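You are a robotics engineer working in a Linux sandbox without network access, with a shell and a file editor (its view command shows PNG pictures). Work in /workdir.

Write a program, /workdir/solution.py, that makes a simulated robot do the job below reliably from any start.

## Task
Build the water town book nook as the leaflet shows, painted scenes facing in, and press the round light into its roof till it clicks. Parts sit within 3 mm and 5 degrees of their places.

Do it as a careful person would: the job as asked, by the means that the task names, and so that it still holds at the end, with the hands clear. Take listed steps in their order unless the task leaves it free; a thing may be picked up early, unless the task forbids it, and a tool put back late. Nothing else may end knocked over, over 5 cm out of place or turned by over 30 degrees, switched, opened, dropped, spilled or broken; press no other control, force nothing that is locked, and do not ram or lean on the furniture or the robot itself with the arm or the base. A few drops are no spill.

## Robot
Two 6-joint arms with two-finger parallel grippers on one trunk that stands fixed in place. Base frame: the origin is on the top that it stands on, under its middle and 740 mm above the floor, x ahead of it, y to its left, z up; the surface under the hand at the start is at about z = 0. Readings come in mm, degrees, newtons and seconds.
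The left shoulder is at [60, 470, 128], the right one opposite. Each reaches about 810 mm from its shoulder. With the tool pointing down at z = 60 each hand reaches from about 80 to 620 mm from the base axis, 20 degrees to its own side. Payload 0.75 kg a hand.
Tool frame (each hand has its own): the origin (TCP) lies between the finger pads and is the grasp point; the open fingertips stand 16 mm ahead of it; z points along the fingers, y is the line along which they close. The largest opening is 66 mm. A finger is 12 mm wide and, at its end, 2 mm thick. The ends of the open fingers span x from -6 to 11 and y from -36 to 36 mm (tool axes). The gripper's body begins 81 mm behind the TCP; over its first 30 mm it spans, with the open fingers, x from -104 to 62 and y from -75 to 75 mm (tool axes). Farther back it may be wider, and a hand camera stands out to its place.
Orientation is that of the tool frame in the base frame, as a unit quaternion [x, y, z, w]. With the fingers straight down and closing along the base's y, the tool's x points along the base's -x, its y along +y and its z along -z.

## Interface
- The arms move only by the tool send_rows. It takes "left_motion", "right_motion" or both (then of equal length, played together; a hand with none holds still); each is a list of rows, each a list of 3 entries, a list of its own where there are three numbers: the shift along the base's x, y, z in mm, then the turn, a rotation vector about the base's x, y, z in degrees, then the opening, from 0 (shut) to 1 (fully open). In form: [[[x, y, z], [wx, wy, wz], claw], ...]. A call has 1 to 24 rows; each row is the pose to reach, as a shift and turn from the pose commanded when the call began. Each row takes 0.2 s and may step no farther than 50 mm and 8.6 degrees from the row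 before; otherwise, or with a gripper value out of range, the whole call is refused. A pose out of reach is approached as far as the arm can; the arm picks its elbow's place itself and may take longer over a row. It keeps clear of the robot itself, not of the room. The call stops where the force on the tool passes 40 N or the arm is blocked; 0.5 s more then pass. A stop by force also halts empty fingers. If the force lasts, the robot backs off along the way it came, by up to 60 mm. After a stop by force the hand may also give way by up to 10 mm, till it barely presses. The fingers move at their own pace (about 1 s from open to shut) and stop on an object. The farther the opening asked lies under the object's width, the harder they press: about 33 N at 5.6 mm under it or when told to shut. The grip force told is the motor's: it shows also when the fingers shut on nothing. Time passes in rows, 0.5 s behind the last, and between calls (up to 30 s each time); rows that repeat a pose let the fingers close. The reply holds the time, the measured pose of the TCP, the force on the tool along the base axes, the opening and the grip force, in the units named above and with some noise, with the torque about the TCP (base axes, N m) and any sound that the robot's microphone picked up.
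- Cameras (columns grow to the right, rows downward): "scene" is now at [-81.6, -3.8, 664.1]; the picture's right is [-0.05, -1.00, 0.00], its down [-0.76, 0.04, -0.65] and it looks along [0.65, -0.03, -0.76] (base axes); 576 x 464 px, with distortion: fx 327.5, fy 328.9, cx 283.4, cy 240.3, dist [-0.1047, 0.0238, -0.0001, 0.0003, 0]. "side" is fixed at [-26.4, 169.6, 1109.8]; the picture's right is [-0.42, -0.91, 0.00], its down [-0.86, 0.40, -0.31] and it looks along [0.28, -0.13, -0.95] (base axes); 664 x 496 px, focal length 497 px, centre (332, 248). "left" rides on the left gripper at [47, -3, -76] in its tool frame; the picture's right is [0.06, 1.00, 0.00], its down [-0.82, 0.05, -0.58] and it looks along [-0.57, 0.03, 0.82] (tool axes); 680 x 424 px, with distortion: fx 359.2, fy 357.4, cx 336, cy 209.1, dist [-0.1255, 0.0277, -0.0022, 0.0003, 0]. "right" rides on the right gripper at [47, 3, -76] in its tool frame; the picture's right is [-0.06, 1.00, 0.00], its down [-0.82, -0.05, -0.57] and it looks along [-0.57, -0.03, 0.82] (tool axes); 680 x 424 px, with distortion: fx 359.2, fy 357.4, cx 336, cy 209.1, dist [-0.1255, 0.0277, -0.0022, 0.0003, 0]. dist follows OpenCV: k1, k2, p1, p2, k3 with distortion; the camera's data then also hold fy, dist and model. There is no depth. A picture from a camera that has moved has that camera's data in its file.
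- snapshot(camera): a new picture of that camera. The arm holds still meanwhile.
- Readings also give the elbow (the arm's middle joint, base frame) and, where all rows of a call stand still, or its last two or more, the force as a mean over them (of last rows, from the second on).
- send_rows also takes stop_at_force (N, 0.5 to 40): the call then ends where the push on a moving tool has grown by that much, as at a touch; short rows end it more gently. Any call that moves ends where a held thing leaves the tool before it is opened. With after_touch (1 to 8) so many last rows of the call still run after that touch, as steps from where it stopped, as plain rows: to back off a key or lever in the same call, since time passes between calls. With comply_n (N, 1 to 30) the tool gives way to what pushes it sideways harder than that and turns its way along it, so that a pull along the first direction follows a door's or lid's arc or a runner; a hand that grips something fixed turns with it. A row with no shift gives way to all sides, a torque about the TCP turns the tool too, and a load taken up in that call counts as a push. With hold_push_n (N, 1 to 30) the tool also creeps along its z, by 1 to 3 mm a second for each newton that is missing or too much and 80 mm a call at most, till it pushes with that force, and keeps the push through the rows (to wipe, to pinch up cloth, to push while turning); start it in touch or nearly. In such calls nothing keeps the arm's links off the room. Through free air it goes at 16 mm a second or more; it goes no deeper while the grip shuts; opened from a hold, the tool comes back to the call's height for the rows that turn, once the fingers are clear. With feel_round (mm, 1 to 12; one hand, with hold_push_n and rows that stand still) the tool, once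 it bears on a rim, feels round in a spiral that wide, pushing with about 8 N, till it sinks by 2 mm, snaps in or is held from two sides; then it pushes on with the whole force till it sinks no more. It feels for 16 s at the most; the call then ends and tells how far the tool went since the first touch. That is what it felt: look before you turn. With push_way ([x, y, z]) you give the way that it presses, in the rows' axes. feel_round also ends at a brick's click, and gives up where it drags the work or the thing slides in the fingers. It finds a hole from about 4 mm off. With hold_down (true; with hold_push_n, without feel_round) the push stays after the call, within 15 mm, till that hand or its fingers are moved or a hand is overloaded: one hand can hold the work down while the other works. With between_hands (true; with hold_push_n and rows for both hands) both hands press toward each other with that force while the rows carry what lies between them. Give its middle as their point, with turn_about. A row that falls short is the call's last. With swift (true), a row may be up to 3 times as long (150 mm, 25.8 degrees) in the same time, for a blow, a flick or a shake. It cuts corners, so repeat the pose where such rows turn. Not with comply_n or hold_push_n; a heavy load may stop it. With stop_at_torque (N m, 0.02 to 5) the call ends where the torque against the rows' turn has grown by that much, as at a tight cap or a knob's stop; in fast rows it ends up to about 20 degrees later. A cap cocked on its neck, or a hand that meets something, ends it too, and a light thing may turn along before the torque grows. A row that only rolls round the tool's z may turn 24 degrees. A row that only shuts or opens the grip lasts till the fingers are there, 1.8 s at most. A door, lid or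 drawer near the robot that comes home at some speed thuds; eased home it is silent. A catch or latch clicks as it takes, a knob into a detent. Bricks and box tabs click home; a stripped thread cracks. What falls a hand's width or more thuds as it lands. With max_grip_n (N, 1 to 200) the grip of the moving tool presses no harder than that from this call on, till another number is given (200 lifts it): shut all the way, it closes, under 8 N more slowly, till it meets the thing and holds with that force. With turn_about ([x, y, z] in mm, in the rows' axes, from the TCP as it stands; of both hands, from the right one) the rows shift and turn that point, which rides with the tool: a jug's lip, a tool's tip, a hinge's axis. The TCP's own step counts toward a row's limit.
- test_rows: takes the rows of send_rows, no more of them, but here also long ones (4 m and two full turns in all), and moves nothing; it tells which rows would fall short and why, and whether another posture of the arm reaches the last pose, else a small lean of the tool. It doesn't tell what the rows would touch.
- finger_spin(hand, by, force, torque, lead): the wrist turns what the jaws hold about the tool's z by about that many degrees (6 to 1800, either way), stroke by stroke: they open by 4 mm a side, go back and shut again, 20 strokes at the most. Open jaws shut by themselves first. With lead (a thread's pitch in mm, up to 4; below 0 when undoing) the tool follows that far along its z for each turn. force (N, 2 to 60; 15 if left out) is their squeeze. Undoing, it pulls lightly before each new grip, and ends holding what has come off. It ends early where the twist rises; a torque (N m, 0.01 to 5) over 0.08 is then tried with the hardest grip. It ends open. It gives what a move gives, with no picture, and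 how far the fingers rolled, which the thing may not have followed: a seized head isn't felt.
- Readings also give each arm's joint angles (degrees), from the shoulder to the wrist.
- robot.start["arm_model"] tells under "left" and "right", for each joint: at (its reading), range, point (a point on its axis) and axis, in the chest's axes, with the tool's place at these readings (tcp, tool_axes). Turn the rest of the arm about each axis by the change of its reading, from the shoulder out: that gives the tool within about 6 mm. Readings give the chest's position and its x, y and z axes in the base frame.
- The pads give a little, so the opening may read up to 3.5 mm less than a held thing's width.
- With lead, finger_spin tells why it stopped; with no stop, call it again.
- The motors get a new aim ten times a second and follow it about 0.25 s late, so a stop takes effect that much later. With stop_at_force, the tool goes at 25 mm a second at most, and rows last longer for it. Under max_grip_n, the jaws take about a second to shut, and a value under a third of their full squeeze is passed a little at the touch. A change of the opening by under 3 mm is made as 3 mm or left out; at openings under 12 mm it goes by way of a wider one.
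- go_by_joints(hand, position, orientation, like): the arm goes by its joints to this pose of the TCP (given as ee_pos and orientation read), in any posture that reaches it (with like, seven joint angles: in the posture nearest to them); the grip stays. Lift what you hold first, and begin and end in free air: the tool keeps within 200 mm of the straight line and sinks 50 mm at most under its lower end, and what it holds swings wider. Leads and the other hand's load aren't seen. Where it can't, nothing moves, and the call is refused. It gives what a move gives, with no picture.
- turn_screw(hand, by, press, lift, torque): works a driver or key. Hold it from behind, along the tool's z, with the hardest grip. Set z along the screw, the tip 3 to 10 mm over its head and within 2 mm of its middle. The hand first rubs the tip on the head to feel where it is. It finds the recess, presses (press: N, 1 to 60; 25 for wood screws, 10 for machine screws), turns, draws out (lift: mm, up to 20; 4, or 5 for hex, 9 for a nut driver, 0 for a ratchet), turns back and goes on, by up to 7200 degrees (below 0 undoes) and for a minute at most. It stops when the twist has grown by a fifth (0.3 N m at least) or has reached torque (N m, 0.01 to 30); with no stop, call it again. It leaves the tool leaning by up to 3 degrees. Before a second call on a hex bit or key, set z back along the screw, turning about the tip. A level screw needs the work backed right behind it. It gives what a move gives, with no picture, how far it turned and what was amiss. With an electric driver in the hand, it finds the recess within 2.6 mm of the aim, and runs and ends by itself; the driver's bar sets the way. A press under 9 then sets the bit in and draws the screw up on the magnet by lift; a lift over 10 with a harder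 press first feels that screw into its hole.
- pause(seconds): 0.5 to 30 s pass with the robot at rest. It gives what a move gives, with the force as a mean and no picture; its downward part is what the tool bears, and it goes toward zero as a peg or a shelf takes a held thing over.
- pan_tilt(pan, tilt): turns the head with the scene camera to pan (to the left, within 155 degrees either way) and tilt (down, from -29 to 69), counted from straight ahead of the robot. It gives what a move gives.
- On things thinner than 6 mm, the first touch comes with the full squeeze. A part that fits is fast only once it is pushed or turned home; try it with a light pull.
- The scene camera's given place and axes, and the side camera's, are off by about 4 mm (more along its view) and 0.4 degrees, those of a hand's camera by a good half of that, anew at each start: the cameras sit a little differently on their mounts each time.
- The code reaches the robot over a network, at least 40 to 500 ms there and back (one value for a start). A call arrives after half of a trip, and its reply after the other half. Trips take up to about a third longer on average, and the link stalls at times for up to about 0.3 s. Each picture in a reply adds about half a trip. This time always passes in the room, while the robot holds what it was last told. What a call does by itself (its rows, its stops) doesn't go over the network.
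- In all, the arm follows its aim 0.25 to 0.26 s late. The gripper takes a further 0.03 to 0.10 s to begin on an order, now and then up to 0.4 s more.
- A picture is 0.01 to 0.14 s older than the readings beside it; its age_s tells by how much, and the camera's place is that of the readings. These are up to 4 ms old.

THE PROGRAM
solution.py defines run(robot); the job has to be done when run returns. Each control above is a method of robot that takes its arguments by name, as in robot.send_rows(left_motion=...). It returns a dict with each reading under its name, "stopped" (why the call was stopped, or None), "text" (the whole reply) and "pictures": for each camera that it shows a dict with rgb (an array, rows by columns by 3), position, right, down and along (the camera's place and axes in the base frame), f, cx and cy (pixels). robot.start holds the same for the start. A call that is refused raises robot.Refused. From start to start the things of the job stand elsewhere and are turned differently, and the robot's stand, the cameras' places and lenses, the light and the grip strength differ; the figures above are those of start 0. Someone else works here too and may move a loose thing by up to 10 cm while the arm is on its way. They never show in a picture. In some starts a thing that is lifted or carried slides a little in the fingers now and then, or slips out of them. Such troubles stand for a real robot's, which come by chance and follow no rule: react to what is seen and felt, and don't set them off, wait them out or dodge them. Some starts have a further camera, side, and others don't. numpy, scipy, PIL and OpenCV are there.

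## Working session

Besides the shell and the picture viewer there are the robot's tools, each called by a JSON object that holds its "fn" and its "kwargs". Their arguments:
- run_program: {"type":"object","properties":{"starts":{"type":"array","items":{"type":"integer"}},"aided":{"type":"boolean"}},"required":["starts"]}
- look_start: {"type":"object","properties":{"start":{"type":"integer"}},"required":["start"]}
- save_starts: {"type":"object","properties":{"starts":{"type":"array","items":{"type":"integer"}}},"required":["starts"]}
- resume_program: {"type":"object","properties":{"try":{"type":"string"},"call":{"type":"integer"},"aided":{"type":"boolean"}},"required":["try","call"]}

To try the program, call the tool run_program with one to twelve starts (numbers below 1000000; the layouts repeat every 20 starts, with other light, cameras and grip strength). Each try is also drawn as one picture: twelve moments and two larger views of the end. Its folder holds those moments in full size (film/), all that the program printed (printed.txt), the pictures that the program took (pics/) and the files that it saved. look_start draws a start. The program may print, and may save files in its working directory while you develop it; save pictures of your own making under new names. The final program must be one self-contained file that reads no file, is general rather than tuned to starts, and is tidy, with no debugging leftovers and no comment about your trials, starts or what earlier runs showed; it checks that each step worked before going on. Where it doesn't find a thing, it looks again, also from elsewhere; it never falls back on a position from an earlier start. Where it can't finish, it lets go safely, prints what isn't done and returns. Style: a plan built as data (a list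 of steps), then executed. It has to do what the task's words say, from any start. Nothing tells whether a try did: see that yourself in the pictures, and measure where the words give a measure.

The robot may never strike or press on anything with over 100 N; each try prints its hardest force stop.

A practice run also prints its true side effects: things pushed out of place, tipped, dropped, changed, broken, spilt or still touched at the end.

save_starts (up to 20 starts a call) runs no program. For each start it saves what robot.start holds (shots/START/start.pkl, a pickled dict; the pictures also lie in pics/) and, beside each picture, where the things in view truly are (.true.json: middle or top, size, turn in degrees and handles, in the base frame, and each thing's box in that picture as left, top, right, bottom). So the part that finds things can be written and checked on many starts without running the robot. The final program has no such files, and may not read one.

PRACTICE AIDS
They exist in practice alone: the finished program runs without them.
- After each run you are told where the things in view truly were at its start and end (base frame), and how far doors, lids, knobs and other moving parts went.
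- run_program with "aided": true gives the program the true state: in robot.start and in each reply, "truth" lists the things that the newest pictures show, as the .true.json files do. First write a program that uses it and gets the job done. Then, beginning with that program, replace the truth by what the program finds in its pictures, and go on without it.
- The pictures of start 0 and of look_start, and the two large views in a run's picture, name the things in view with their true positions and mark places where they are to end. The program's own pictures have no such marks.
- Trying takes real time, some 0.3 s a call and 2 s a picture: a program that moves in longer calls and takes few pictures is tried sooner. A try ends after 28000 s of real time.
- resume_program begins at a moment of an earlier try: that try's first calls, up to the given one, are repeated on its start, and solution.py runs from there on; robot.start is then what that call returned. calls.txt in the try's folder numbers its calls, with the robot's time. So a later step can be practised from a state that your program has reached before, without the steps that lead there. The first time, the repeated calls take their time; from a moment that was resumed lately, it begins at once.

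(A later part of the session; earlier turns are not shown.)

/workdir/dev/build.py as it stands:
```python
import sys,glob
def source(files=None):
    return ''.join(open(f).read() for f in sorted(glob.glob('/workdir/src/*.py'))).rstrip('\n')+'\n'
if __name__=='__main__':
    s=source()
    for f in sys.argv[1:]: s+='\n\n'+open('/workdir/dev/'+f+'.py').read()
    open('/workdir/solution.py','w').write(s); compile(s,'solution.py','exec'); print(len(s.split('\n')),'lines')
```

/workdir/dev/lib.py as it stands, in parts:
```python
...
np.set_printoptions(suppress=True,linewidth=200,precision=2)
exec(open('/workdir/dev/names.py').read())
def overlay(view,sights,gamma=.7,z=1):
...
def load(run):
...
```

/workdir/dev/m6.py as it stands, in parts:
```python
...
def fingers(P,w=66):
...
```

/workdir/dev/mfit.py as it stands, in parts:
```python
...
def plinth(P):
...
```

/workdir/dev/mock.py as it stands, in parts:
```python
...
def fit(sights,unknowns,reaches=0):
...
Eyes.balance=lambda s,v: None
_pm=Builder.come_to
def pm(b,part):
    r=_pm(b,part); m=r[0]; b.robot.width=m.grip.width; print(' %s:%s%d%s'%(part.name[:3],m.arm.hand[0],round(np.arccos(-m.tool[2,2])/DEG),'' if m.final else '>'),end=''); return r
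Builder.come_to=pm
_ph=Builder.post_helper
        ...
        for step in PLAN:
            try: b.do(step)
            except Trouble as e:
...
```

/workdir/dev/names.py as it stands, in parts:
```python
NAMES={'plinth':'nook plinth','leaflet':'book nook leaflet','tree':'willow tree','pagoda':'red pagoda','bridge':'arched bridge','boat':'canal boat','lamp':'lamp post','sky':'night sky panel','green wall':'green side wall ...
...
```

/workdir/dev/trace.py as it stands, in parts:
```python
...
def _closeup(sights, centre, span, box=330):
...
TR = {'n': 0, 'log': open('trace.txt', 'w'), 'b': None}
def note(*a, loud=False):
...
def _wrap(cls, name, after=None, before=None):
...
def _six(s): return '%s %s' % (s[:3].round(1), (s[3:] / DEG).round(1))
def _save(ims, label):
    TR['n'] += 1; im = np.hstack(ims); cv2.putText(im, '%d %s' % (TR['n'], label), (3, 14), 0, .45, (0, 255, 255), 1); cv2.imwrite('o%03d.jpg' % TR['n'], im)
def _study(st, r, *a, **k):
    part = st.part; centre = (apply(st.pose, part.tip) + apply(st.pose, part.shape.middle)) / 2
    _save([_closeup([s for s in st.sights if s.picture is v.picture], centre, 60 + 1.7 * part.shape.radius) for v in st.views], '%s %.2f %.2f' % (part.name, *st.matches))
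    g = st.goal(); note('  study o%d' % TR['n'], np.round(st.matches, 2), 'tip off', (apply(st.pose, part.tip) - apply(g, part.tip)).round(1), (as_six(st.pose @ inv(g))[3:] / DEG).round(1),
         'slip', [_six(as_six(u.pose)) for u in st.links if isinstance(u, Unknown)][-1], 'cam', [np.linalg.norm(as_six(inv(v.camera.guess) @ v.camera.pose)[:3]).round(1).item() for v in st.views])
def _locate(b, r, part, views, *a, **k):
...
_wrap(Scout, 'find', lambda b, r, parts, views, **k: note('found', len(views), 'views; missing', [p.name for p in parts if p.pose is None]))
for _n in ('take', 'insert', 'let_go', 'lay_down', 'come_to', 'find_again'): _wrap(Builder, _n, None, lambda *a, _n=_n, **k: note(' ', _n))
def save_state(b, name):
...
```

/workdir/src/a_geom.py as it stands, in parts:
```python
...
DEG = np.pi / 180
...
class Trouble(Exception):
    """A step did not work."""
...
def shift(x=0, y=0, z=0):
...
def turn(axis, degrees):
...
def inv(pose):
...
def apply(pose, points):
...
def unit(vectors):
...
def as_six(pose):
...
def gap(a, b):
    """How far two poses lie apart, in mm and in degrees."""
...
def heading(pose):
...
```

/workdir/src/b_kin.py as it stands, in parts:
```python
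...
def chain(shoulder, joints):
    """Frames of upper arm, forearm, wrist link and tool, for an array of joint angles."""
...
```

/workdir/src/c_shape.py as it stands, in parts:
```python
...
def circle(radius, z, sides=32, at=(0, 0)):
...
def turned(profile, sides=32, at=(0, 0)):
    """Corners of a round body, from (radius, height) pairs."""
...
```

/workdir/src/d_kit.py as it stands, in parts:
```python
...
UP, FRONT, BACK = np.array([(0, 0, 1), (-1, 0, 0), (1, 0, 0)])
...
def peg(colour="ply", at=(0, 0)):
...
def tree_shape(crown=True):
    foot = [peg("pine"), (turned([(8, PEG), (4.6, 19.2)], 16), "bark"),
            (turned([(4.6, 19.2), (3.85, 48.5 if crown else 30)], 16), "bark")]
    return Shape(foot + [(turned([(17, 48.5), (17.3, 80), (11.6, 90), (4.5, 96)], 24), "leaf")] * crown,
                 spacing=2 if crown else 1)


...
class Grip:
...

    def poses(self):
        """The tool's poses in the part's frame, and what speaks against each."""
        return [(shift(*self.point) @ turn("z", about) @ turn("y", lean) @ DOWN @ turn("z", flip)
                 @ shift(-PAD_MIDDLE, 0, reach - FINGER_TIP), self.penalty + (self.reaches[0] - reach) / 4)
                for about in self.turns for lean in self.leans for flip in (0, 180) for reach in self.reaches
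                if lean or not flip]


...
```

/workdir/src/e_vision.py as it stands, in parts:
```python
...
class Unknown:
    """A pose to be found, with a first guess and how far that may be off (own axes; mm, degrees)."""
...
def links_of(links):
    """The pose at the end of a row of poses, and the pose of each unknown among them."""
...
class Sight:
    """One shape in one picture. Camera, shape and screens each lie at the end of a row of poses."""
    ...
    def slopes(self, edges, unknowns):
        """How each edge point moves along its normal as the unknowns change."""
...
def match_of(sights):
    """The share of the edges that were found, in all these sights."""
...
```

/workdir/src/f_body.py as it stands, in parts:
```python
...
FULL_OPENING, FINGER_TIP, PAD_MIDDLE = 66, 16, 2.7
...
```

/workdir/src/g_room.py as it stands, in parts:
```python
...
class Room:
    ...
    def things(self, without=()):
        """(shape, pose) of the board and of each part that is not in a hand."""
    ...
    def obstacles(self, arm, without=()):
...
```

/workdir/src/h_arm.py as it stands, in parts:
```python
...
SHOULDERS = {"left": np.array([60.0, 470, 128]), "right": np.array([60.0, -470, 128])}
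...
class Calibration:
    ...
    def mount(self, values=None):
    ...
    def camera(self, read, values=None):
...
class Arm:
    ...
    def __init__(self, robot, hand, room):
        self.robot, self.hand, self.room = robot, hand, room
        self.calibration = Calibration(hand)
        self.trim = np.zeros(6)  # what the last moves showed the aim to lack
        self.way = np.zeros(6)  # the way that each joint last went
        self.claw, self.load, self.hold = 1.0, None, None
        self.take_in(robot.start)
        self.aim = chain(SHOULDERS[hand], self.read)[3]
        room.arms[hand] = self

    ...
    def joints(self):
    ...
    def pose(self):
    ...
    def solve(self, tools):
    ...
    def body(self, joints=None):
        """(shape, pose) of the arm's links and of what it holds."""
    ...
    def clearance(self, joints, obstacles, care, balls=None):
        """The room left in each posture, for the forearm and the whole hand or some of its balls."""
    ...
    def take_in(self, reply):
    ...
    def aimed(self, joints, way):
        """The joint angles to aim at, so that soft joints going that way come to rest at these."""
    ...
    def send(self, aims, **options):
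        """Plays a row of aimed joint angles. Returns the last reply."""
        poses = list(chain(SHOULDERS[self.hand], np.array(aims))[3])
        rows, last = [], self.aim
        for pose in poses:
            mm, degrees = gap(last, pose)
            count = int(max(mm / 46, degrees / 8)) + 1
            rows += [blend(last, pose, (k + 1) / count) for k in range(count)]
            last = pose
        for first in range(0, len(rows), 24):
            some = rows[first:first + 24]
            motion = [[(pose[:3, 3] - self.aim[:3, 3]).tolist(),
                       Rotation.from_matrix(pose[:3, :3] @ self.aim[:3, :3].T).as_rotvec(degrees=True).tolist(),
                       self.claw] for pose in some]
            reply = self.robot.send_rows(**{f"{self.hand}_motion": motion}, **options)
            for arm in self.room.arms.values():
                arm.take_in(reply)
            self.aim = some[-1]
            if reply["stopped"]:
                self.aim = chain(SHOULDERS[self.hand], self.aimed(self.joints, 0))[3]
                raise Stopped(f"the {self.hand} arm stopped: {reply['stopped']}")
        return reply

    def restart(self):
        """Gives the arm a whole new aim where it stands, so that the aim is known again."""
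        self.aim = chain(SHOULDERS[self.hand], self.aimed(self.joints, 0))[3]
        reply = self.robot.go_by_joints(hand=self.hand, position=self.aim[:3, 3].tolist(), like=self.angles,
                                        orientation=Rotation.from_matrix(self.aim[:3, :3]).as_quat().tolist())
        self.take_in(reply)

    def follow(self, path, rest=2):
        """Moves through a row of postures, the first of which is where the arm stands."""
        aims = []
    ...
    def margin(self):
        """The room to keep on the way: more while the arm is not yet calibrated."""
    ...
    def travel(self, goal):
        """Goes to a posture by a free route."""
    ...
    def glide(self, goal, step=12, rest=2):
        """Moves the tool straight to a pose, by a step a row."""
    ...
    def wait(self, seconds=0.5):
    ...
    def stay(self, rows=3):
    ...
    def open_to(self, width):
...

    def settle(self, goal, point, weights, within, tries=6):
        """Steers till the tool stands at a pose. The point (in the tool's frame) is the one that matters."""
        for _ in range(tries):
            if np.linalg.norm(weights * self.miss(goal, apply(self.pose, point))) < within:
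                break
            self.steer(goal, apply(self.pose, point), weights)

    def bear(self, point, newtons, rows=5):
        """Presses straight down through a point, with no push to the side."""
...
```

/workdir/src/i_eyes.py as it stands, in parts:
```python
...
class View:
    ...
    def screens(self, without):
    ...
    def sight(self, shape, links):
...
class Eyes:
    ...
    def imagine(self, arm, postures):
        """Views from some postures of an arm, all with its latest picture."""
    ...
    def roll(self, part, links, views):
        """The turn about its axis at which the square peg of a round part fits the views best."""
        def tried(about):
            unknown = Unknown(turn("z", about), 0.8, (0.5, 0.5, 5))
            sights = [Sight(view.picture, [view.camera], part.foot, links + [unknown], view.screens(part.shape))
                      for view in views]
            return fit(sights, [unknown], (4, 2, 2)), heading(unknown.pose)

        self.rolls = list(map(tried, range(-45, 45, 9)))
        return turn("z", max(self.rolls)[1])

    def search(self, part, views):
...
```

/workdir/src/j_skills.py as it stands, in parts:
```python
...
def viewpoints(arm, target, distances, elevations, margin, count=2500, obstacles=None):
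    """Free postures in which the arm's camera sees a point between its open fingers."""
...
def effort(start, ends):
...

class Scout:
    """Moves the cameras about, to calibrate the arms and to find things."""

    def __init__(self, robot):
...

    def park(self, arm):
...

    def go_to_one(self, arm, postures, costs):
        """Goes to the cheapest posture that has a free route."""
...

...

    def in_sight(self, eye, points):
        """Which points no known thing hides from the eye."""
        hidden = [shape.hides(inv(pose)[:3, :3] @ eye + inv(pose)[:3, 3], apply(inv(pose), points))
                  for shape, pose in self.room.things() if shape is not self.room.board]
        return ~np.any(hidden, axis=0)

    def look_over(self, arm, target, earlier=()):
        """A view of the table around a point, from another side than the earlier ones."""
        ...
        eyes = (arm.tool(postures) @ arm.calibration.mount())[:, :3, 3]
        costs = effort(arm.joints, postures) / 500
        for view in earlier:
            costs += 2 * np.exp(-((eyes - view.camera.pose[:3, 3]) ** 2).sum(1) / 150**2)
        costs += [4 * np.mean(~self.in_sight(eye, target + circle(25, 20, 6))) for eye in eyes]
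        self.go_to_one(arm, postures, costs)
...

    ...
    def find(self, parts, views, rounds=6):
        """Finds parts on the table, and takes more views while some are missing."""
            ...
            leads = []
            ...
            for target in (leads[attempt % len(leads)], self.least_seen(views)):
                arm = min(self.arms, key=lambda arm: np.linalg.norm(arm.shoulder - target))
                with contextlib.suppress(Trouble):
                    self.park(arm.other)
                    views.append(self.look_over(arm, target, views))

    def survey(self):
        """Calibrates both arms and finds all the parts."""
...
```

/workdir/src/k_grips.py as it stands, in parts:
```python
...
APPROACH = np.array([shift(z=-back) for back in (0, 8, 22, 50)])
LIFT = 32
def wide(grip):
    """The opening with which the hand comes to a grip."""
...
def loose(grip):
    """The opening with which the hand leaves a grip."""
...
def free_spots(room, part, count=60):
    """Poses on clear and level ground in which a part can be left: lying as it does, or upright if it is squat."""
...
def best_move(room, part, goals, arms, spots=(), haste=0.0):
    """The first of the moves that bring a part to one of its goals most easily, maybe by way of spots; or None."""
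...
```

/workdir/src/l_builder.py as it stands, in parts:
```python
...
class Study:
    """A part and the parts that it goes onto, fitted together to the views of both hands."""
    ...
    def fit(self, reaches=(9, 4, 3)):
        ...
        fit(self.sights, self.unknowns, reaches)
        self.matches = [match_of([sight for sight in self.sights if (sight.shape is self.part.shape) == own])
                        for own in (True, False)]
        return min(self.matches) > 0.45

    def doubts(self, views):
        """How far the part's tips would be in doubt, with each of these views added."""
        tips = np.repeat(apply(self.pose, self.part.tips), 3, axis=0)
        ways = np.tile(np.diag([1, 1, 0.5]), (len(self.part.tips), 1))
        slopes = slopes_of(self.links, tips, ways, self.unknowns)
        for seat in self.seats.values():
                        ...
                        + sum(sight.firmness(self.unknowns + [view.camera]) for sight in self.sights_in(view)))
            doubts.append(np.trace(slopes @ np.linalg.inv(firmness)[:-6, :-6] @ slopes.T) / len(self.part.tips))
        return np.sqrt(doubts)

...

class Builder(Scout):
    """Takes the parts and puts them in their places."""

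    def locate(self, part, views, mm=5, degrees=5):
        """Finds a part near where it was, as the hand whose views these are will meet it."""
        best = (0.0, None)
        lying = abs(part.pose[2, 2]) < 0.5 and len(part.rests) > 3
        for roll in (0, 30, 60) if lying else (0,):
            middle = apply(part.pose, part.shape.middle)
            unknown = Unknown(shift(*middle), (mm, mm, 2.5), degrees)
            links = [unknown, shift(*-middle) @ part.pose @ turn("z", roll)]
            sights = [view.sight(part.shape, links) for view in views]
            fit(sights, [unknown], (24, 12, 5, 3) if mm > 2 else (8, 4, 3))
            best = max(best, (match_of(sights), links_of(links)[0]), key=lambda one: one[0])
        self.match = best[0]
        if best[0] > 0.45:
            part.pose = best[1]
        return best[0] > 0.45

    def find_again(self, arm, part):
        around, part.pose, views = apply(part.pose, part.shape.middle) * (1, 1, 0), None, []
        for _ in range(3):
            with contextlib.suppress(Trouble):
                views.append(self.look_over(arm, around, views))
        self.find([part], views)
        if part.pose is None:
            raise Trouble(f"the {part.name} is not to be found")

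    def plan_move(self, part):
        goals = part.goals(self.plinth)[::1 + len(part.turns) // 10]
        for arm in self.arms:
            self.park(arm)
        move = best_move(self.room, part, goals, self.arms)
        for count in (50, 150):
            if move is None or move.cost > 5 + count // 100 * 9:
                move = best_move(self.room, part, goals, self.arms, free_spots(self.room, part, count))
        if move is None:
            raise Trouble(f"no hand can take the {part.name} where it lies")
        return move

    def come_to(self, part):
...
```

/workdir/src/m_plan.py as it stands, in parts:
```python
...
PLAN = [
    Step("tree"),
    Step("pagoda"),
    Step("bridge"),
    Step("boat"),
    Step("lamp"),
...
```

```bash
cd /workdir; export OMP_NUM_THREADS=1 OPENBLAS_NUM_THREADS=1; python - <<'E'
def sub(f,a,b):
    s=open(f).read(); assert s.count(a)==1,(f,a,s.count(a)); open(f,'w').write(s.replace(a,b))
sub('src/d_kit.py','foot = [peg("pine"),','foot = [peg("hull"),')
sub('src/i_eyes.py','''        self.rolls = list(map(tried, range(-45, 45, 9)))
        return turn("z", max(self.rolls)[1])
''','''        scores, abouts = np.transpose(list(map(tried, range(-45, 45, 9))))
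        return turn("z", np.angle(np.exp(8 * (scores - scores.max()) + 4j * abouts * DEG).sum(), deg=True) / 4)
''')
sub('src/h_arm.py','''        poses = list(chain(SHOULDERS[self.hand], np.array(aims))[3])
''','''        if np.isnan(aims).any():
            raise Trouble(f"the {self.hand} arm does not reach that far")
        poses = list(chain(SHOULDERS[self.hand], np.array(aims))[3])
''')
sub('src/h_arm.py','''                self.aim = chain(SHOULDERS[self.hand], self.aimed(self.joints, 0))[3]
                raise Stopped''','''                self.aim, self.adrift = chain(SHOULDERS[self.hand], self.aimed(self.joints, 0))[3], True
                raise Stopped''')
sub('src/h_arm.py','''        self.claw, self.load, self.hold = 1.0, None, None
''','''        self.adrift = True  # whether the aim is only guessed
        self.claw, self.load, self.hold = 1.0, None, None
''')
sub('src/h_arm.py','''        self.take_in(reply)

    def follow''','''        self.take_in(reply)
        self.adrift = False

    def follow''')
sub('src/h_arm.py','''    def settle(self, goal, point, weights, within, tries=6):''','''    def settle(self, goal, point, weights, within, tries=4):''')
s=open('src/l_builder.py').read()
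a=s.index('class Builder')
head=s[:a].replace('''        self.matches = [match_of([sight for sight in self.sights if (sight.shape is self.part.shape) == own])
                        for own in (True, False)]
        return min(self.matches) > 0.45
''','''        self.matches = [match_of([sight for sight in self.sights if (sight.shape is self.part.shape) == own])
                        for own in (True, False)]
        return self.matches[0] > 0.35 and self.matches[1] > 0.45
''')
open('src/l_builder.py','w').write(head+'''class Builder(Scout):
    """Takes the parts and puts them in their places."""

    def locate(self, part, views, mm=5, degrees=5):
        """Finds a part near where it was, as the hand whose views these are will meet it."""
        middle = apply(part.pose, part.shape.middle)
        unknown = Unknown(shift(*middle), (mm, mm, 2.5), degrees)
        links = [unknown, shift(*-middle) @ part.pose]
        sights = [view.sight(part.shape, links) for view in views]
        fit(sights, [unknown], (24, 12, 5, 3) if mm > 2 else (8, 4, 3))
        self.match = match_of(sights)
        if match_of(sights) < 0.45:
            part.state = "lost"
            raise Trouble(f"the {part.name} is not where it was")
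        part.pose = links_of(links)[0]

    def find_again(self, part):
        around, part.pose, views = apply(part.pose, part.shape.middle) * (1, 1, 0), None, []
        arm = self.nearest_arm(around)
        for _ in range(3):
            with contextlib.suppress(Trouble):
                views.append(self.look_over(arm, around, views))
        self.find([part], views)
        if part.pose is None:
            raise Trouble(f"the {part.name} is not to be found")
        part.state = "loose"

    def read_roll(self, part):
        """Looks at the peg of a round part, to see how that is turned."""
        foot, views = part.pose[:3, 3], []
        arm = self.nearest_arm(foot)
        for _ in range(2):
            postures = viewpoints(arm, foot, (140, 230), (25, 80), arm.margin() + 3, 6000)
            eyes = (arm.tool(postures) @ arm.calibration.mount())[:, :3, 3]
            costs = unit(eyes - foot) @ part.pose[:3, 2] + np.linalg.norm(eyes - foot, axis=1) / 150
            costs += [3 * (1 - self.in_sight(eye, foot + circle(7, 0, 4), [part]).mean()) for eye in eyes]
            self.go_to_one(arm, postures, costs + novelty_costs(eyes, views) / 2)
            views.append(self.eyes.take(arm.hand))
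        self.locate(part, views[:1])
        self.locate(part, views, 2, 2)
        part.pose = part.pose @ self.eyes.roll(part, [part.pose], views)

    def plan_move(self, part):
        for arm in self.arms:
            self.park(arm)
        goals = part.goals(self.plinth)[::1 + len(part.turns) // 10]
        move = best_move(self.room, part, goals, self.arms)
        for count in (50, 150):
            if move is None or move.cost > 5 + count // 100 * 9:
                move = best_move(self.room, part, goals, self.arms, free_spots(self.room, part, count))
        if move is None:
            raise Trouble(f"no hand can take the {part.name} where it lies")
        return move

    def take(self, part):
        """Takes a part and lifts it. Returns the move that it was taken for."""
        if part.foot:
            self.read_roll(part)
        move = self.plan_move(part)
        arm, weights = move.arm, np.array([1, 1, 1, 30, 30, 30])
        arm.claw = wide(move.grip) / FULL_OPENING
        planned = part.pose
        arm.travel(arm.solve(planned @ move.tool @ APPROACH[-1]))
        views = [self.eyes.take(arm.hand)]
        self.locate(part, views)
        if not np.all(np.less(gap(planned @ move.tool, part.pose @ move.tool), (14, 10))):
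            raise Trouble(f"the {part.name} lies otherwise than it seemed")
        arm.glide(part.pose @ move.tool @ APPROACH[2])
        arm.wait()
        self.locate(part, views + [self.eyes.take(arm.hand)], 2, 2)
        arm.settle(part.pose @ move.tool @ APPROACH[1], np.zeros(3), weights, 1.5, 2)
        arm.settle(part.pose @ move.tool, np.zeros(3), weights, 1, 3)
        arm.open_to(0)
        arm.stay()
        if not move.grip.fills(arm.opening):
            arm.open_to(wide(move.grip))
            part.state = "lost"
            raise Trouble(f"the fingers have missed the {part.name}")
        arm.load, arm.hold, part.state = part, inv(arm.pose) @ part.pose, "held"
        self.move = move
        arm.glide(shift(z=LIFT) @ arm.pose, 6)

    def study_load(self, arm, seats, views):
        slip = Unknown(np.eye(4), (2, 1, 2), (2, 4, 2))
        roll = [Unknown(np.eye(4), 0.01, (0.01, 0.01, 8))] * bool(arm.load.foot)
        return Study(self.room, arm.load, views[0].tool + [slip, arm.hold] + roll, seats, views)

    def post_helper(self, arm, seats, goal):
        """Brings the other hand's camera to where it sees best how the held part meets its place."""
        helper, part, tool = arm.other, arm.load, goal @ inv(arm.hold)
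        later = [thing for pose in (tool, tool @ APPROACH[-1]) for thing in arm.body(arm.solve(pose))]
        helper.claw = 1.0
        target = apply(goal, part.tip) + (part.depth + part.shape.radius / 5) * UP
        postures = viewpoints(helper, target, (130 + part.shape.radius / 2, 300), (10, 65), helper.margin() + 3, 6000,
                              self.room.obstacles(helper) + later)[:70]
        study = self.study_load(arm, seats, self.eyes.imagine(arm, arm.joints[None]))
        self.doubts = study.doubts(self.eyes.imagine(helper, postures))
        self.go_to_one(helper, postures, 3 * np.log(self.doubts) + effort(helper.joints, postures) / 1000)

    def sight_load(self, arm, seats):
        """Measures how the held part stands. Returns where it has to go."""
        arm.wait()
        part, views = arm.load, [self.eyes.take(one.hand) for one in (arm, arm.other)]
        study = self.study_load(arm, seats, views)
        self.study = study
        if not study.fit():
            raise Trouble(f"the cameras do not make out the held {part.name}")
        arm.hold = inv(arm.pose) @ study.pose
        if part.foot:
            arm.hold = arm.hold @ self.eyes.roll(part, [study.pose], views[1:])
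        return study.goal()

    def insert(self, arm, step, goal):
        """Brings the held part over its place and presses it home."""
        part, seats = arm.load, [self.room.parts[name] for name in step.onto]
        aside = self.plinth.pose[:3, :2] @ part.aside
        weights = np.r_[1, 1, 0.4, np.full(3, max(20, 0.5 * part.shape.radius))]

        def tool(height, share=0.0):
            return shift(*share * aside + (part.depth + height) * UP) @ goal @ inv(arm.hold)

        def settle(height, share=0.0, within=0.7, tries=4):
            arm.settle(tool(height, share), apply(arm.hold, part.tip), weights, within, tries)

        def height():
            return apply(arm.pose @ arm.hold, part.tip)[2] - apply(goal, part.tip)[2] - part.depth

        arm.travel(arm.solve(tool(16, 1)))
        self.post_helper(arm, seats, goal)
        goal = self.sight_load(arm, seats)
        settle(8, 1, 1.5)
        if any(aside):
            settle(5, 0.3, 1.2)
        for _ in range(3):
            settle(4, 0.08, 1)
            goal = self.sight_load(arm, seats)
            settle(2, 0.06)
            settle(-5, tries=2)
            if height() < -3:
                break
            settle(6, 0.3, 1.5)
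        else:
            raise Trouble(f"the {part.name} does not go in")
        settle(-part.depth, within=1, tries=2)
        for newtons in (8, 16, 24, 0):
            arm.bear(apply(arm.pose @ arm.hold, part.tip), newtons)
            self.height = height() + part.depth

    def let_go(self, arm, opening):
        part = arm.load
        part.pose, part.state, arm.load = arm.pose @ arm.hold, "loose", None
        arm.open_to(opening)
        arm.glide(arm.pose @ APPROACH[-1], 7)

    def lay_down(self, arm, target):
        """Leaves the held part on a free spot."""
        arm.travel(arm.solve(shift(z=25) @ target @ inv(arm.hold)))
        weights = np.array([0.3, 0.3, 1, 50, 50, 20])
        for height in (6, -1.5):
            arm.settle(shift(z=height) @ target @ inv(arm.hold), np.zeros(3), weights, 1.2, 2)

    def check(self, arm, part, step):
        """Looks whether a part sits in its place."""
        arm.wait()
        place = Unknown(np.eye(4), (1.5, 1.5, 4), 2)
        study = Study(self.room, part, [part.pose, place], [self.room.parts[name] for name in step.onto],
                      [self.eyes.take(one.hand) for one in (arm, arm.other)])
        self.study = study
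        found = study.fit()
        if found:
            part.pose = study.pose
        goal = study.goal()
        self.off = as_six(inv(goal) @ study.pose)
        return found and gap(goal @ shift(*part.shape.middle), study.pose @ shift(*part.shape.middle))[0] < 2.5

    def recover(self):
        """Brings the arms clear of things after a mishap, and notes a part that has left the fingers."""
        for arm in self.arms:
            if arm.load:
                with contextlib.suppress(Stopped):
                    arm.stay()
                if not self.move.grip.fills(arm.opening):
                    arm.load.pose, arm.load.state, arm.load = arm.pose @ arm.hold, "lost", None
            if arm.clearance(arm.joints[None], self.room.obstacles(arm), 15)[0] < 12:
                with contextlib.suppress(Trouble):
                    arm.glide(shift(z=LIFT) @ arm.pose if arm.load else arm.pose @ APPROACH[-1], 7)
            if arm.adrift:
                arm.restart()

    def advance(self, step):
        """Takes a part on from the state that it is in."""
        part = self.room.parts[step.part]
        if part.state == "lost":
            self.find_again(part)
        if part.state == "loose":
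            self.take(part)
        move = self.move
        if move.final:
            self.insert(move.arm, step, move.target)
            self.let_go(move.arm, loose(move.grip))
            self.check(move.arm, part, step)
            part.state = "placed"
        else:
            self.lay_down(move.arm, move.target)
            self.let_go(move.arm, wide(move.grip))

    def do(self, step, tries=6):
        for _ in range(tries):
            try:
                self.advance(step)
            except Trouble:
                self.recover()
            if self.room.parts[step.part].state == "placed":
                return True
        return False
''')
sub('src/d_kit.py','''    def poses(self):''','''    def fills(self, opening):
        """Whether shut fingers that stand so far apart have the part between them."""
        return max(self.width - 5, 0.8) < opening < self.width + 3

    def poses(self):''')
sub('src/j_skills.py','''class Scout:''','''def novelty_costs(eyes, earlier):
    """What speaks against each place for a camera, because earlier views were taken near it."""
    return sum(2 * np.exp(-((eyes - view.camera.pose[:3, 3]) ** 2).sum(1) / 150**2) for view in earlier)


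class Scout:''')
sub('src/j_skills.py','''        costs = effort(arm.joints, postures) / 500
        for view in earlier:
            costs += 2 * np.exp(-((eyes - view.camera.pose[:3, 3]) ** 2).sum(1) / 150**2)
''','''        costs = effort(arm.joints, postures) / 500 + novelty_costs(eyes, earlier)
''')
sub('src/j_skills.py','''    def in_sight(self, eye, points):''','''    def in_sight(self, eye, points, without=()):''')
sub('src/j_skills.py','''self.room.things() if shape is not self.room.board]''','''self.room.things(without) if shape is not self.room.board]''')
sub('src/j_skills.py','''                arm = min(self.arms, key=lambda arm: np.linalg.norm(arm.shoulder - target))
                with contextlib.suppress(Trouble):
                    self.park(arm.other)
                    views.append(self.look_over(arm, target, views))
''','''                with contextlib.suppress(Trouble):
                    views.append(self.look_over(self.nearest_arm(target), target, views))
''')
sub('src/j_skills.py','''    def go_to_one(''','''    def nearest_arm(self, point):
        """The arm that is nearer to a point. The other one makes room."""
        arm = min(self.arms, key=lambda arm: np.linalg.norm(arm.shoulder - point))
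        self.park(arm.other)
        return arm

    def go_to_one(''')
sub('src/l_builder.py','''        tips = np.repeat(apply(self.pose, self.part.tips), 3, axis=0)
        ways = np.tile(np.diag([1, 1, 0.5]), (len(self.part.tips), 1))
''','''        points = self.part.tips if len(self.part.tips) > 1 else circle(12, 0, 2)
        tips, ways = np.repeat(apply(self.pose, points), 3, axis=0), np.tile(np.diag([1, 1, 0.5]), (len(points), 1))
''')
sub('src/l_builder.py','''@ slopes.T) / len(self.part.tips))''','''@ slopes.T) / len(points))''')
sub('dev/trace.py',"for _n in ('take', 'insert', 'let_go', 'lay_down', 'come_to', 'find_again')","_wrap(Eyes, 'roll', lambda e, r, part, links, views: (_save([_closeup([Sight(v.picture, [v.camera], part.foot, links + [r], v.screens(part.shape))], apply(links[0], (0, 0, 10)), 45) for v in views], 'roll'), note('  roll o%d' % TR['n'], round(heading(r), 1))))\nfor _n in ('take', 'insert', 'let_go', 'lay_down', 'recover', 'find_again', 'read_roll', 'advance')")
sub('dev/trace.py',"""'slip', [_six(as_six(u.pose)) for u in st.links if isinstance(u, Unknown)][-1],""","""'slip', [_six(as_six(u.pose)) for u in st.links if isinstance(u, Unknown)][-1 - (len(st.links) > 4)], _truth(st),""")
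sub('dev/trace.py',"def _study(st","""def _truth(st):
    T = {t['name']: t for e in TR['b'].robot.log[-2:] for t in e[2].get('truth', [])}; t = T.get(NAMES[st.part.name]); p = T.get('nook plinth')
    if not (t and p): return ''
    mine = inv(st.plinth.pose) @ st.pose
    return 'ERR %s %.0f' % ((apply(mine, st.part.shape.middle) - np.array(t['centre']) + p['centre'] + (0, 0, 11)).round(1), (heading(mine) - t['yaw'] + p['yaw'] + 45) % 90 - 45)
def _study(st""")
s=open('dev/trace.py').read(); open('dev/trace.py','w').write(open('dev/names.py').read().split('def ')[0]+s)
E
cat dev/names.py; head -3 dev/trace.py; cat > dev/e2.py <<'E'
@recorded
def run(robot):
    b = Builder(robot); robot.note = b.room.arms; TR['b'] = b
    b.survey()
    for step in PLAN:
        save_state(b, step.part)
        if not b.do(step, 4):
            note('FAILED', step.part, loud=True)
            if any(a.load for a in b.arms): break
E
sed -i 's/^_pm=Builder.come_to/_pm=Builder.plan_move/; s/r=_pm(b,part); m=r\[0\];/r=m=_pm(b,part);/; s/^Builder.come_to=pm/Builder.plan_move=pm\nEyes.roll=lambda *a: np.eye(4)\n_rc=Builder.recover\nBuilder.recover=lambda b: (print(" !!",sys.exc_info()[1],end=""),_rc(b))/; s/try: b.do(step)/try:\n                if not b.do(step,3): raise Trouble("failed")/' dev/mock.py; (timeout 550 python dev/mock.py 3 4 19 > /tmp/m1 2>&1 & timeout 550 python dev/mock.py 0 1 2 > /tmp/m2 2>&1; wait); cat /tmp/m1 /tmp/m2
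```

```text
NAMES={'plinth':'nook plinth','leaflet':'book nook leaflet','tree':'willow tree','pagoda':'red pagoda','bridge':'arched bridge','boat':'canal boat','lamp':'lamp post','sky':'night sky panel','green wall':'green side wall','red wall':'red side wall','gate':'moon gate panel','beam':'lantern beam','roof':'nook roof','light':'round light'}
def miss_of(part,pose,t):
    """centre error (mm), tilt (found, true), yaw error"""
    d=apply(pose,part.shape.middle)-t['centre']; tilt=np.arccos(np.clip(pose[2,2],-1,1))/DEG
    yaw=np.arctan2(pose[1,0],pose[0,0])/DEG-t['yaw']-(180 if 'wall' in part.name else 90); per=360/len(part.turns)
    return d.round(1),round(tilt),t['tilt'],round((yaw+per/2)%per-per/2)
NAMES={'plinth':'nook plinth','leaflet':'book nook leaflet','tree':'willow tree','pagoda':'red pagoda','bridge':'arched bridge','boat':'canal boat','lamp':'lamp post','sky':'night sky panel','green wall':'green side wall','red wall':'red side wall','gate':'moon gate panel','beam':'lantern beam','roof':'nook roof','light':'round light'}
# dev-only tracing: overlays and short notes
def _closeup(sights, centre, span, box=330):
3 tre:l100> tre:l50(0.63/70) pag:l30(0.34/70) bri:r10(0.44/54) boa:r10(0.53/27) lam:l20(0.33/70) sky:l40(0.59/70) gre:l20(0.39/70) red:r10(0.48/50) gat:l20(0.57/70) bea:r10(1.15/70) roo:r10(1.76/70) lig:l30(0.44/70) | clock 882 calls 303 pics 121 cpu 20
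4 tre:l60(0.80/70) pag:l10(0.31/63) bri:r10(0.44/70) boa:l0(0.42/56) lam:l0(0.40/52) sky:l20(0.41/70) gre:l0(0.37/70) red:r30(0.53/51) gat:l10(0.54/70) bea:r30(1.11/70) roo:r30(1.71/70) lig:l10(0.44/70) | clock 856 calls 289 pics 117 cpu 22
19 tre:l50(0.63/70) pag:l30(0.48/70) bri:r10(0.45/34) boa:l10(0.43/67) lam:l20(0.33/70) sky:l40(0.53/70) gre:l20(0.40/68) red:r10(0.47/53) gat:l20(0.52/70) bea:r10(1.13/70) roo:r10(1.67/70) lig:l30(0.43/70) | clock 819 calls 279 pics 117 cpu 18
0 tre:r120> tre:r60(0.88/28) pag:l30(0.54/70) bri:r10(0.43/55) boa:l10(0.43/64) lam:l20(0.33/70) sky:l40(0.53/70) gre:l20(0.39/70) red:r10(0.48/50) gat:l20(0.57/70) bea:r10(1.15/70) roo:r10(1.76/70) lig:l30(0.44/70) | clock 910 calls 305 pics 121 cpu 21
1 tre:l100> tre:l50(0.62/70) pag:l30(0.53/70) bri:r10(0.47/31) boa:l30(0.48/70) lam:l20(0.34/70) sky:l40(0.51/70) gre:l20(0.40/70) red:r10(0.49/49) gat:l20(0.57/70) bea:r10(1.25/70) roo:r10(1.75/70) lig:l30(0.44/70) | clock 890 calls 303 pics 121 cpu 23
2 !! no hand can take the tree where it lies !! no hand can take the tree where it lies !! no hand can take the tree where it lies !! tree failed
 pag:l30(0.34/70) bri:r10(0.48/35) boa:r0(0.40/23) lam:l20(0.33/70) sky:l40(0.52/70) gre:l20(0.44/70) red:r10(0.46/43) gat:l20(0.56/70) bea:r10(1.35/70) roo:r10(1.78/70) lig:l30(0.43/70) | clock 830 calls 277 pics 113 cpu 56
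```

```bash
cd /workdir; python dev/build.py rec trace e2
```

```text
2089 lines
```

{"fn": "run_program", "kwargs": {"starts": [3,4,19,1], "aided": true}}

```text
start 3: the program ran to its end; ended at 1209 s after 540 calls; force stops 0; side effects: nook wall right is still touched; picture: runs/009_start3/film.png
truly, at the start (base frame, mm): red pagoda middle [408.0, 68.0, 59.0], turned 61.0 degrees; willow tree middle [368.0, 255.0, 27.0], turned 36.0 degrees; lamp post middle [255.0, 100.0, 48.0], turned -90.0 degrees; canal boat middle [164.0, 79.0, 19.0], turned 176.0 degrees; arched bridge middle [287.0, -195.0, 32.0], turned -105.0 degrees; night sky panel middle [475.0, 100.0, 91.0], turned -90.0 degrees; moon gate panel middle [475.0, 250.0, 91.0], turned -90.0 degrees; green side wall middle [350.0, 350.0, 91.0], turned -90.0 degrees; red side wall middle [360.0, -420.0, 91.0], turned 90.0 degrees; lantern beam middle [451.0, -225.0, 31.0], turned -88.0 degrees; nook roof middle [330.0, -325.0, 23.0], turned -90.0 degrees; round light middle [394.0, 183.0, 22.0], turned -70.0 degrees; nook plinth middle [320.0, -35.0, 20.0], turned -90.0 degrees; nook kit board middle [360.0, -35.0, 28.0], turned -90.0 degrees; book nook leaflet middle [625.0, -235.0, 133.0], turned -90.0 degrees
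truly, at the end (base frame, mm): red pagoda middle [372.0, -61.0, 67.0], turned 0.0 degrees; willow tree middle [318.0, 219.0, 27.0], turned -86.0 degrees; lamp post middle [274.0, -65.0, 56.0], turned 179.0 degrees; canal boat middle [280.0, -30.0, 36.0], turned 89.0 degrees; arched bridge middle [323.0, -34.0, 40.0], turned -90.0 degrees; night sky panel middle [398.0, -34.0, 99.0], turned -90.0 degrees; moon gate panel middle [475.0, 250.0, 91.0], turned -90.0 degrees; green side wall middle [319.0, 16.0, 99.0], turned -90.0 degrees; red side wall middle [316.0, -86.0, 156.0], turned 90.0 degrees; lantern beam middle [451.0, -225.0, 31.0], turned -88.0 degrees; nook roof middle [330.0, -325.0, 23.0], turned -90.0 degrees; round light middle [394.0, 183.0, 22.0], turned -70.0 degrees; nook plinth middle [320.0, -34.0, 20.0], turned -90.0 degrees; nook kit board middle [360.0, -35.0, 28.0], turned -90.0 degrees; book nook leaflet middle [625.0, -235.0, 133.0], turned -90.0 degrees
TROUBLE in locate the tree is not where it was
TROUBLE in locate the tree is not where it was
TROUBLE in locate the tree is not where it was
FAILED tree
TROUBLE in locate the sky is not where it was
TROUBLE in locate the sky is not where it was
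CHECK sky False [0.2 0.2 0.2] [ 0.  -2.3 -0.1]
CHECK green wall False [ 6.1 -2.9  0.5] [-0.9 -0.1 -0.2]
TROUBLE in locate the red wall is not where it was
TROUBLE in locate the red wall is not where it was
TROUBLE in insert the cameras do not make out the held red wall
TROUBLE in insert the red wall does not go in
FAILED red wall
calls 541 clock 1209.0 cpu 79

start 4: the program ran to its end; ended at 1372 s after 727 calls; force stops 0; side effects: nook roof is still touched; picture: runs/009_start4/film.png
truly, at the start (base frame, mm): red pagoda middle [300.0, 402.0, 59.0], turned -81.0 degrees; willow tree middle [605.0, 204.0, 18.0], turned 175.0 degrees; lamp post middle [255.0, 200.0, 48.0], turned -90.0 degrees; canal boat middle [264.0, 303.0, 28.0], turned -109.0 degrees; arched bridge middle [223.0, -94.0, 28.0], turned -175.0 degrees; night sky panel middle [475.0, 200.0, 91.0], turned -90.0 degrees; moon gate panel middle [475.0, 350.0, 91.0], turned -90.0 degrees; green side wall middle [350.0, 450.0, 91.0], turned -90.0 degrees; red side wall middle [360.0, -320.0, 91.0], turned 90.0 degrees; lantern beam middle [361.0, -364.0, 22.0], turned 3.0 degrees; nook roof middle [393.0, -191.0, 23.0], turned -61.0 degrees; round light middle [412.0, 396.0, 22.0], turned 170.0 degrees; nook plinth middle [320.0, 65.0, 20.0], turned -90.0 degrees; nook kit board middle [360.0, 65.0, 28.0], turned -90.0 degrees; book nook leaflet middle [625.0, -135.0, 133.0], turned -90.0 degrees
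truly, at the end (base frame, mm): red pagoda middle [371.0, 38.0, 67.0], turned 90.0 degrees; willow tree middle [366.0, 91.0, 65.0], turned -4.0 degrees; lamp post middle [273.0, 34.0, 56.0], turned -179.0 degrees; canal boat middle [279.0, 69.0, 36.0], turned 90.0 degrees; arched bridge middle [323.0, 65.0, 40.0], turned 90.0 degrees; night sky panel middle [397.0, 65.0, 99.0], turned -90.0 degrees; moon gate panel middle [241.0, 66.0, 99.0], turned -90.0 degrees; green side wall middle [319.0, 112.0, 99.0], turned -90.0 degrees; red side wall middle [319.0, 12.0, 99.0], turned 90.0 degrees; lantern beam middle [319.0, 58.0, 159.0], turned -90.0 degrees; nook roof middle [317.0, 66.0, 234.0], turned -90.0 degrees; round light middle [412.0, 396.0, 22.0], turned 170.0 degrees; nook plinth middle [319.0, 65.0, 20.0], turned -90.0 degrees; nook kit board middle [360.0, 65.0, 28.0], turned -90.0 degrees; book nook leaflet middle [625.0, -135.0, 133.0], turned -90.0 degrees
CHECK sky False [0.1 0.3 0.6] [ 0.1 -2.3  0. ]
TROUBLE in locate the green wall is not where it was
TROUBLE in locate the green wall is not where it was
TROUBLE in locate the green wall is not where it was
TROUBLE in locate the red wall is not where it was
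TROUBLE in locate the red wall is not where it was
CHECK red wall False [-0.3  0.4  2.7] [-0.1  0.2  0.1]
CHECK beam False [ 0.7 -5.6 -2.9] [ 0.4  0.  -0.1]
TROUBLE in insert the cameras do not make out the held roof
TROUBLE in insert the cameras do not make out the held roof
TROUBLE in insert the roof does not go in
TROUBLE in insert the roof does not go in
FAILED roof
calls 728 clock 1372.1 cpu 76

start 19: the program ran to its end; ended at 1582 s after 862 calls; force stops 0; side effects: none; picture: runs/009_start19/film.png
truly, at the start (base frame, mm): red pagoda middle [399.0, 95.0, 59.0], turned 70.0 degrees; willow tree middle [399.0, 162.0, 27.0], turned -78.0 degrees; lamp post middle [255.0, 100.0, 48.0], turned -90.0 degrees; canal boat middle [227.0, 206.0, 28.0], turned -141.0 degrees; arched bridge middle [286.0, -151.0, 32.0], turned 75.0 degrees; night sky panel middle [475.0, 100.0, 91.0], turned -90.0 degrees; moon gate panel middle [475.0, 250.0, 91.0], turned -90.0 degrees; green side wall middle [350.0, 350.0, 91.0], turned -90.0 degrees; red side wall middle [360.0, -420.0, 91.0], turned 90.0 degrees; lantern beam middle [442.0, -131.0, 31.0], turned -177.0 degrees; nook roof middle [330.0, -325.0, 23.0], turned -90.0 degrees; round light middle [477.0, 393.0, 20.0], turned -151.0 degrees; nook plinth middle [320.0, -35.0, 20.0], turned -90.0 degrees; nook kit board middle [360.0, -35.0, 28.0], turned -90.0 degrees; book nook leaflet middle [625.0, -235.0, 133.0], turned -90.0 degrees
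truly, at the end (base frame, mm): red pagoda middle [371.0, -61.0, 67.0], turned 0.0 degrees; willow tree middle [397.0, 170.0, 27.0], turned -78.0 degrees; lamp post middle [273.0, -65.0, 56.0], turned -180.0 degrees; canal boat middle [279.0, -30.0, 36.0], turned 90.0 degrees; arched bridge middle [323.0, -34.0, 40.0], turned 90.0 degrees; night sky panel middle [397.0, -34.0, 99.0], turned -90.0 degrees; moon gate panel middle [241.0, -34.0, 99.0], turned -90.0 degrees; green side wall middle [319.0, 16.0, 99.0], turned -90.0 degrees; red side wall middle [319.0, -84.0, 99.0], turned 90.0 degrees; lantern beam middle [319.0, -34.0, 159.0], turned 90.0 degrees; nook roof middle [319.0, -34.0, 185.0], turned 90.0 degrees; round light middle [319.0, -34.0, 198.0], turned 79.0 degrees; nook plinth middle [319.0, -34.0, 20.0], turned -90.0 degrees; nook kit board middle [360.0, -35.0, 28.0], turned -90.0 degrees; book nook leaflet middle [625.0, -235.0, 133.0], turned -90.0 degrees
TROUBLE in locate the tree is not where it was
TROUBLE in locate the tree is not where it was
TROUBLE in locate the tree is not where it was
TROUBLE in locate the tree is not where it was
FAILED tree
TROUBLE in locate the red wall is not where it was
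TROUBLE in locate the red wall is not where it was
TROUBLE in insert the red wall does not go in
TROUBLE in insert the cameras do not make out the held gate
TROUBLE in insert the roof does not go in
TROUBLE in insert the roof does not go in
TROUBLE in insert the roof does not go in
calls 863 clock 1581.4 cpu 84

start 1: the program ran to its end; ended at 928 s after 376 calls; force stops 0; side effects: nook gate is still touched; picture: runs/009_start1/film.png
truly, at the start (base frame, mm): red pagoda middle [392.0, 271.0, 59.0], turned -80.0 degrees; willow tree middle [613.0, 444.0, 18.0], turned 24.0 degrees; lamp post middle [255.0, 100.0, 48.0], turned -90.0 degrees; canal boat middle [200.0, 322.0, 19.0], turned -156.0 degrees; arched bridge middle [227.0, -195.0, 28.0], turned -174.0 degrees; night sky panel middle [475.0, 100.0, 91.0], turned -90.0 degrees; moon gate panel middle [475.0, 250.0, 91.0], turned -90.0 degrees; green side wall middle [350.0, 350.0, 91.0], turned -90.0 degrees; red side wall middle [360.0, -420.0, 91.0], turned 90.0 degrees; lantern beam middle [463.0, -193.0, 31.0], turned -145.0 degrees; nook roof middle [330.0, -325.0, 23.0], turned -90.0 degrees; round light middle [319.0, 294.0, 22.0], turned 174.0 degrees; nook plinth middle [320.0, -35.0, 20.0], turned -90.0 degrees; nook kit board middle [360.0, -35.0, 28.0], turned -90.0 degrees; book nook leaflet middle [625.0, -235.0, 133.0], turned -90.0 degrees
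truly, at the end (base frame, mm): red pagoda middle [392.0, 271.0, 59.0], turned -80.0 degrees; willow tree middle [367.0, -9.0, 65.0], turned 0.0 degrees; lamp post middle [258.0, 101.0, 48.0], turned -90.0 degrees; canal boat middle [200.0, 322.0, 19.0], turned -156.0 degrees; arched bridge middle [227.0, -195.0, 28.0], turned -174.0 degrees; night sky panel middle [475.0, 100.0, 91.0], turned -90.0 degrees; moon gate panel middle [231.0, 32.0, 229.0], turned 102.0 degrees; green side wall middle [329.0, 169.0, 25.0], turned 90.0 degrees; red side wall middle [360.0, -420.0, 91.0], turned 90.0 degrees; lantern beam middle [463.0, -193.0, 31.0], turned -145.0 degrees; nook roof middle [330.0, -325.0, 23.0], turned -90.0 degrees; round light middle [319.0, 294.0, 22.0], turned 174.0 degrees; nook plinth middle [320.0, -35.0, 20.0], turned -90.0 degrees; nook kit board middle [360.0, -35.0, 28.0], turned -90.0 degrees; book nook leaflet middle [625.0, -235.0, 133.0], turned -90.0 degrees
truly, parts that move: door lever turns from 0 (shut) to 40 (open) degrees: -0 at the start, -0 to -0 on the way, -0 at the end
TROUBLE in insert the cameras do not make out the held tree
TROUBLE in bear the left arm stopped: stopped in row 6 (left hand): the held thing left the tool; the commanded pose is now the measured one
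TROUBLE in find_again the tree is not to be found
FAILED tree
TROUBLE in plan_move no hand can take the pagoda where it lies
TROUBLE in plan_move no hand can take the pagoda where it lies
TROUBLE in plan_move no hand can take the pagoda where it lies
TROUBLE in plan_move no hand can take the pagoda where it lies
FAILED pagoda
TROUBLE in plan_move no hand can take the bridge where it lies
TROUBLE in plan_move no hand can take the bridge where it lies
TROUBLE in plan_move no hand can take the bridge where it lies
TROUBLE in plan_move no hand can take the bridge where it lies
FAILED bridge
TROUBLE in plan_move no hand can take the boat where it lies
TROUBLE in plan_move no hand can take the boat where it lies
TROUBLE in plan_move no hand can take the boat where it lies
TROUBLE in plan_move no hand can take the boat where it lies
FAILED boat
TROUBLE in plan_move no hand can take the lamp where it lies
TROUBLE in plan_move no hand can take the lamp where it lies
TROUBLE in plan_move no hand can take the lamp where it lies
TROUBLE in plan_move no hand can take the lamp where it lies
FAILED lamp
TROUBLE in locate the sky is not where it was
TROUBLE in locate the sky is not where it was
TROUBLE in locate the sky is not where it was
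TROUBLE in locate the sky is not where it was
FAILED sky
CHECK green wall False [  2.7   0.3 -17.2] [0.1 0.  0. ]
TROUBLE in locate the red wall is not where it was
TROUBLE in locate the red wall is not where it was
TROUBLE in locate the red wall is not where it was
TROUBLE in locate the red wall is not where it was
FAILED red wall
TROUBLE in insert the cameras do not make out the held gate
TROUBLE in insert the cameras do not make out the held gate
TROUBLE in insert the cameras do not make out the held gate
TROUBLE in insert the cameras do not make out the held gate
FAILED gate
calls 377 clock 927.6 cpu 155
```

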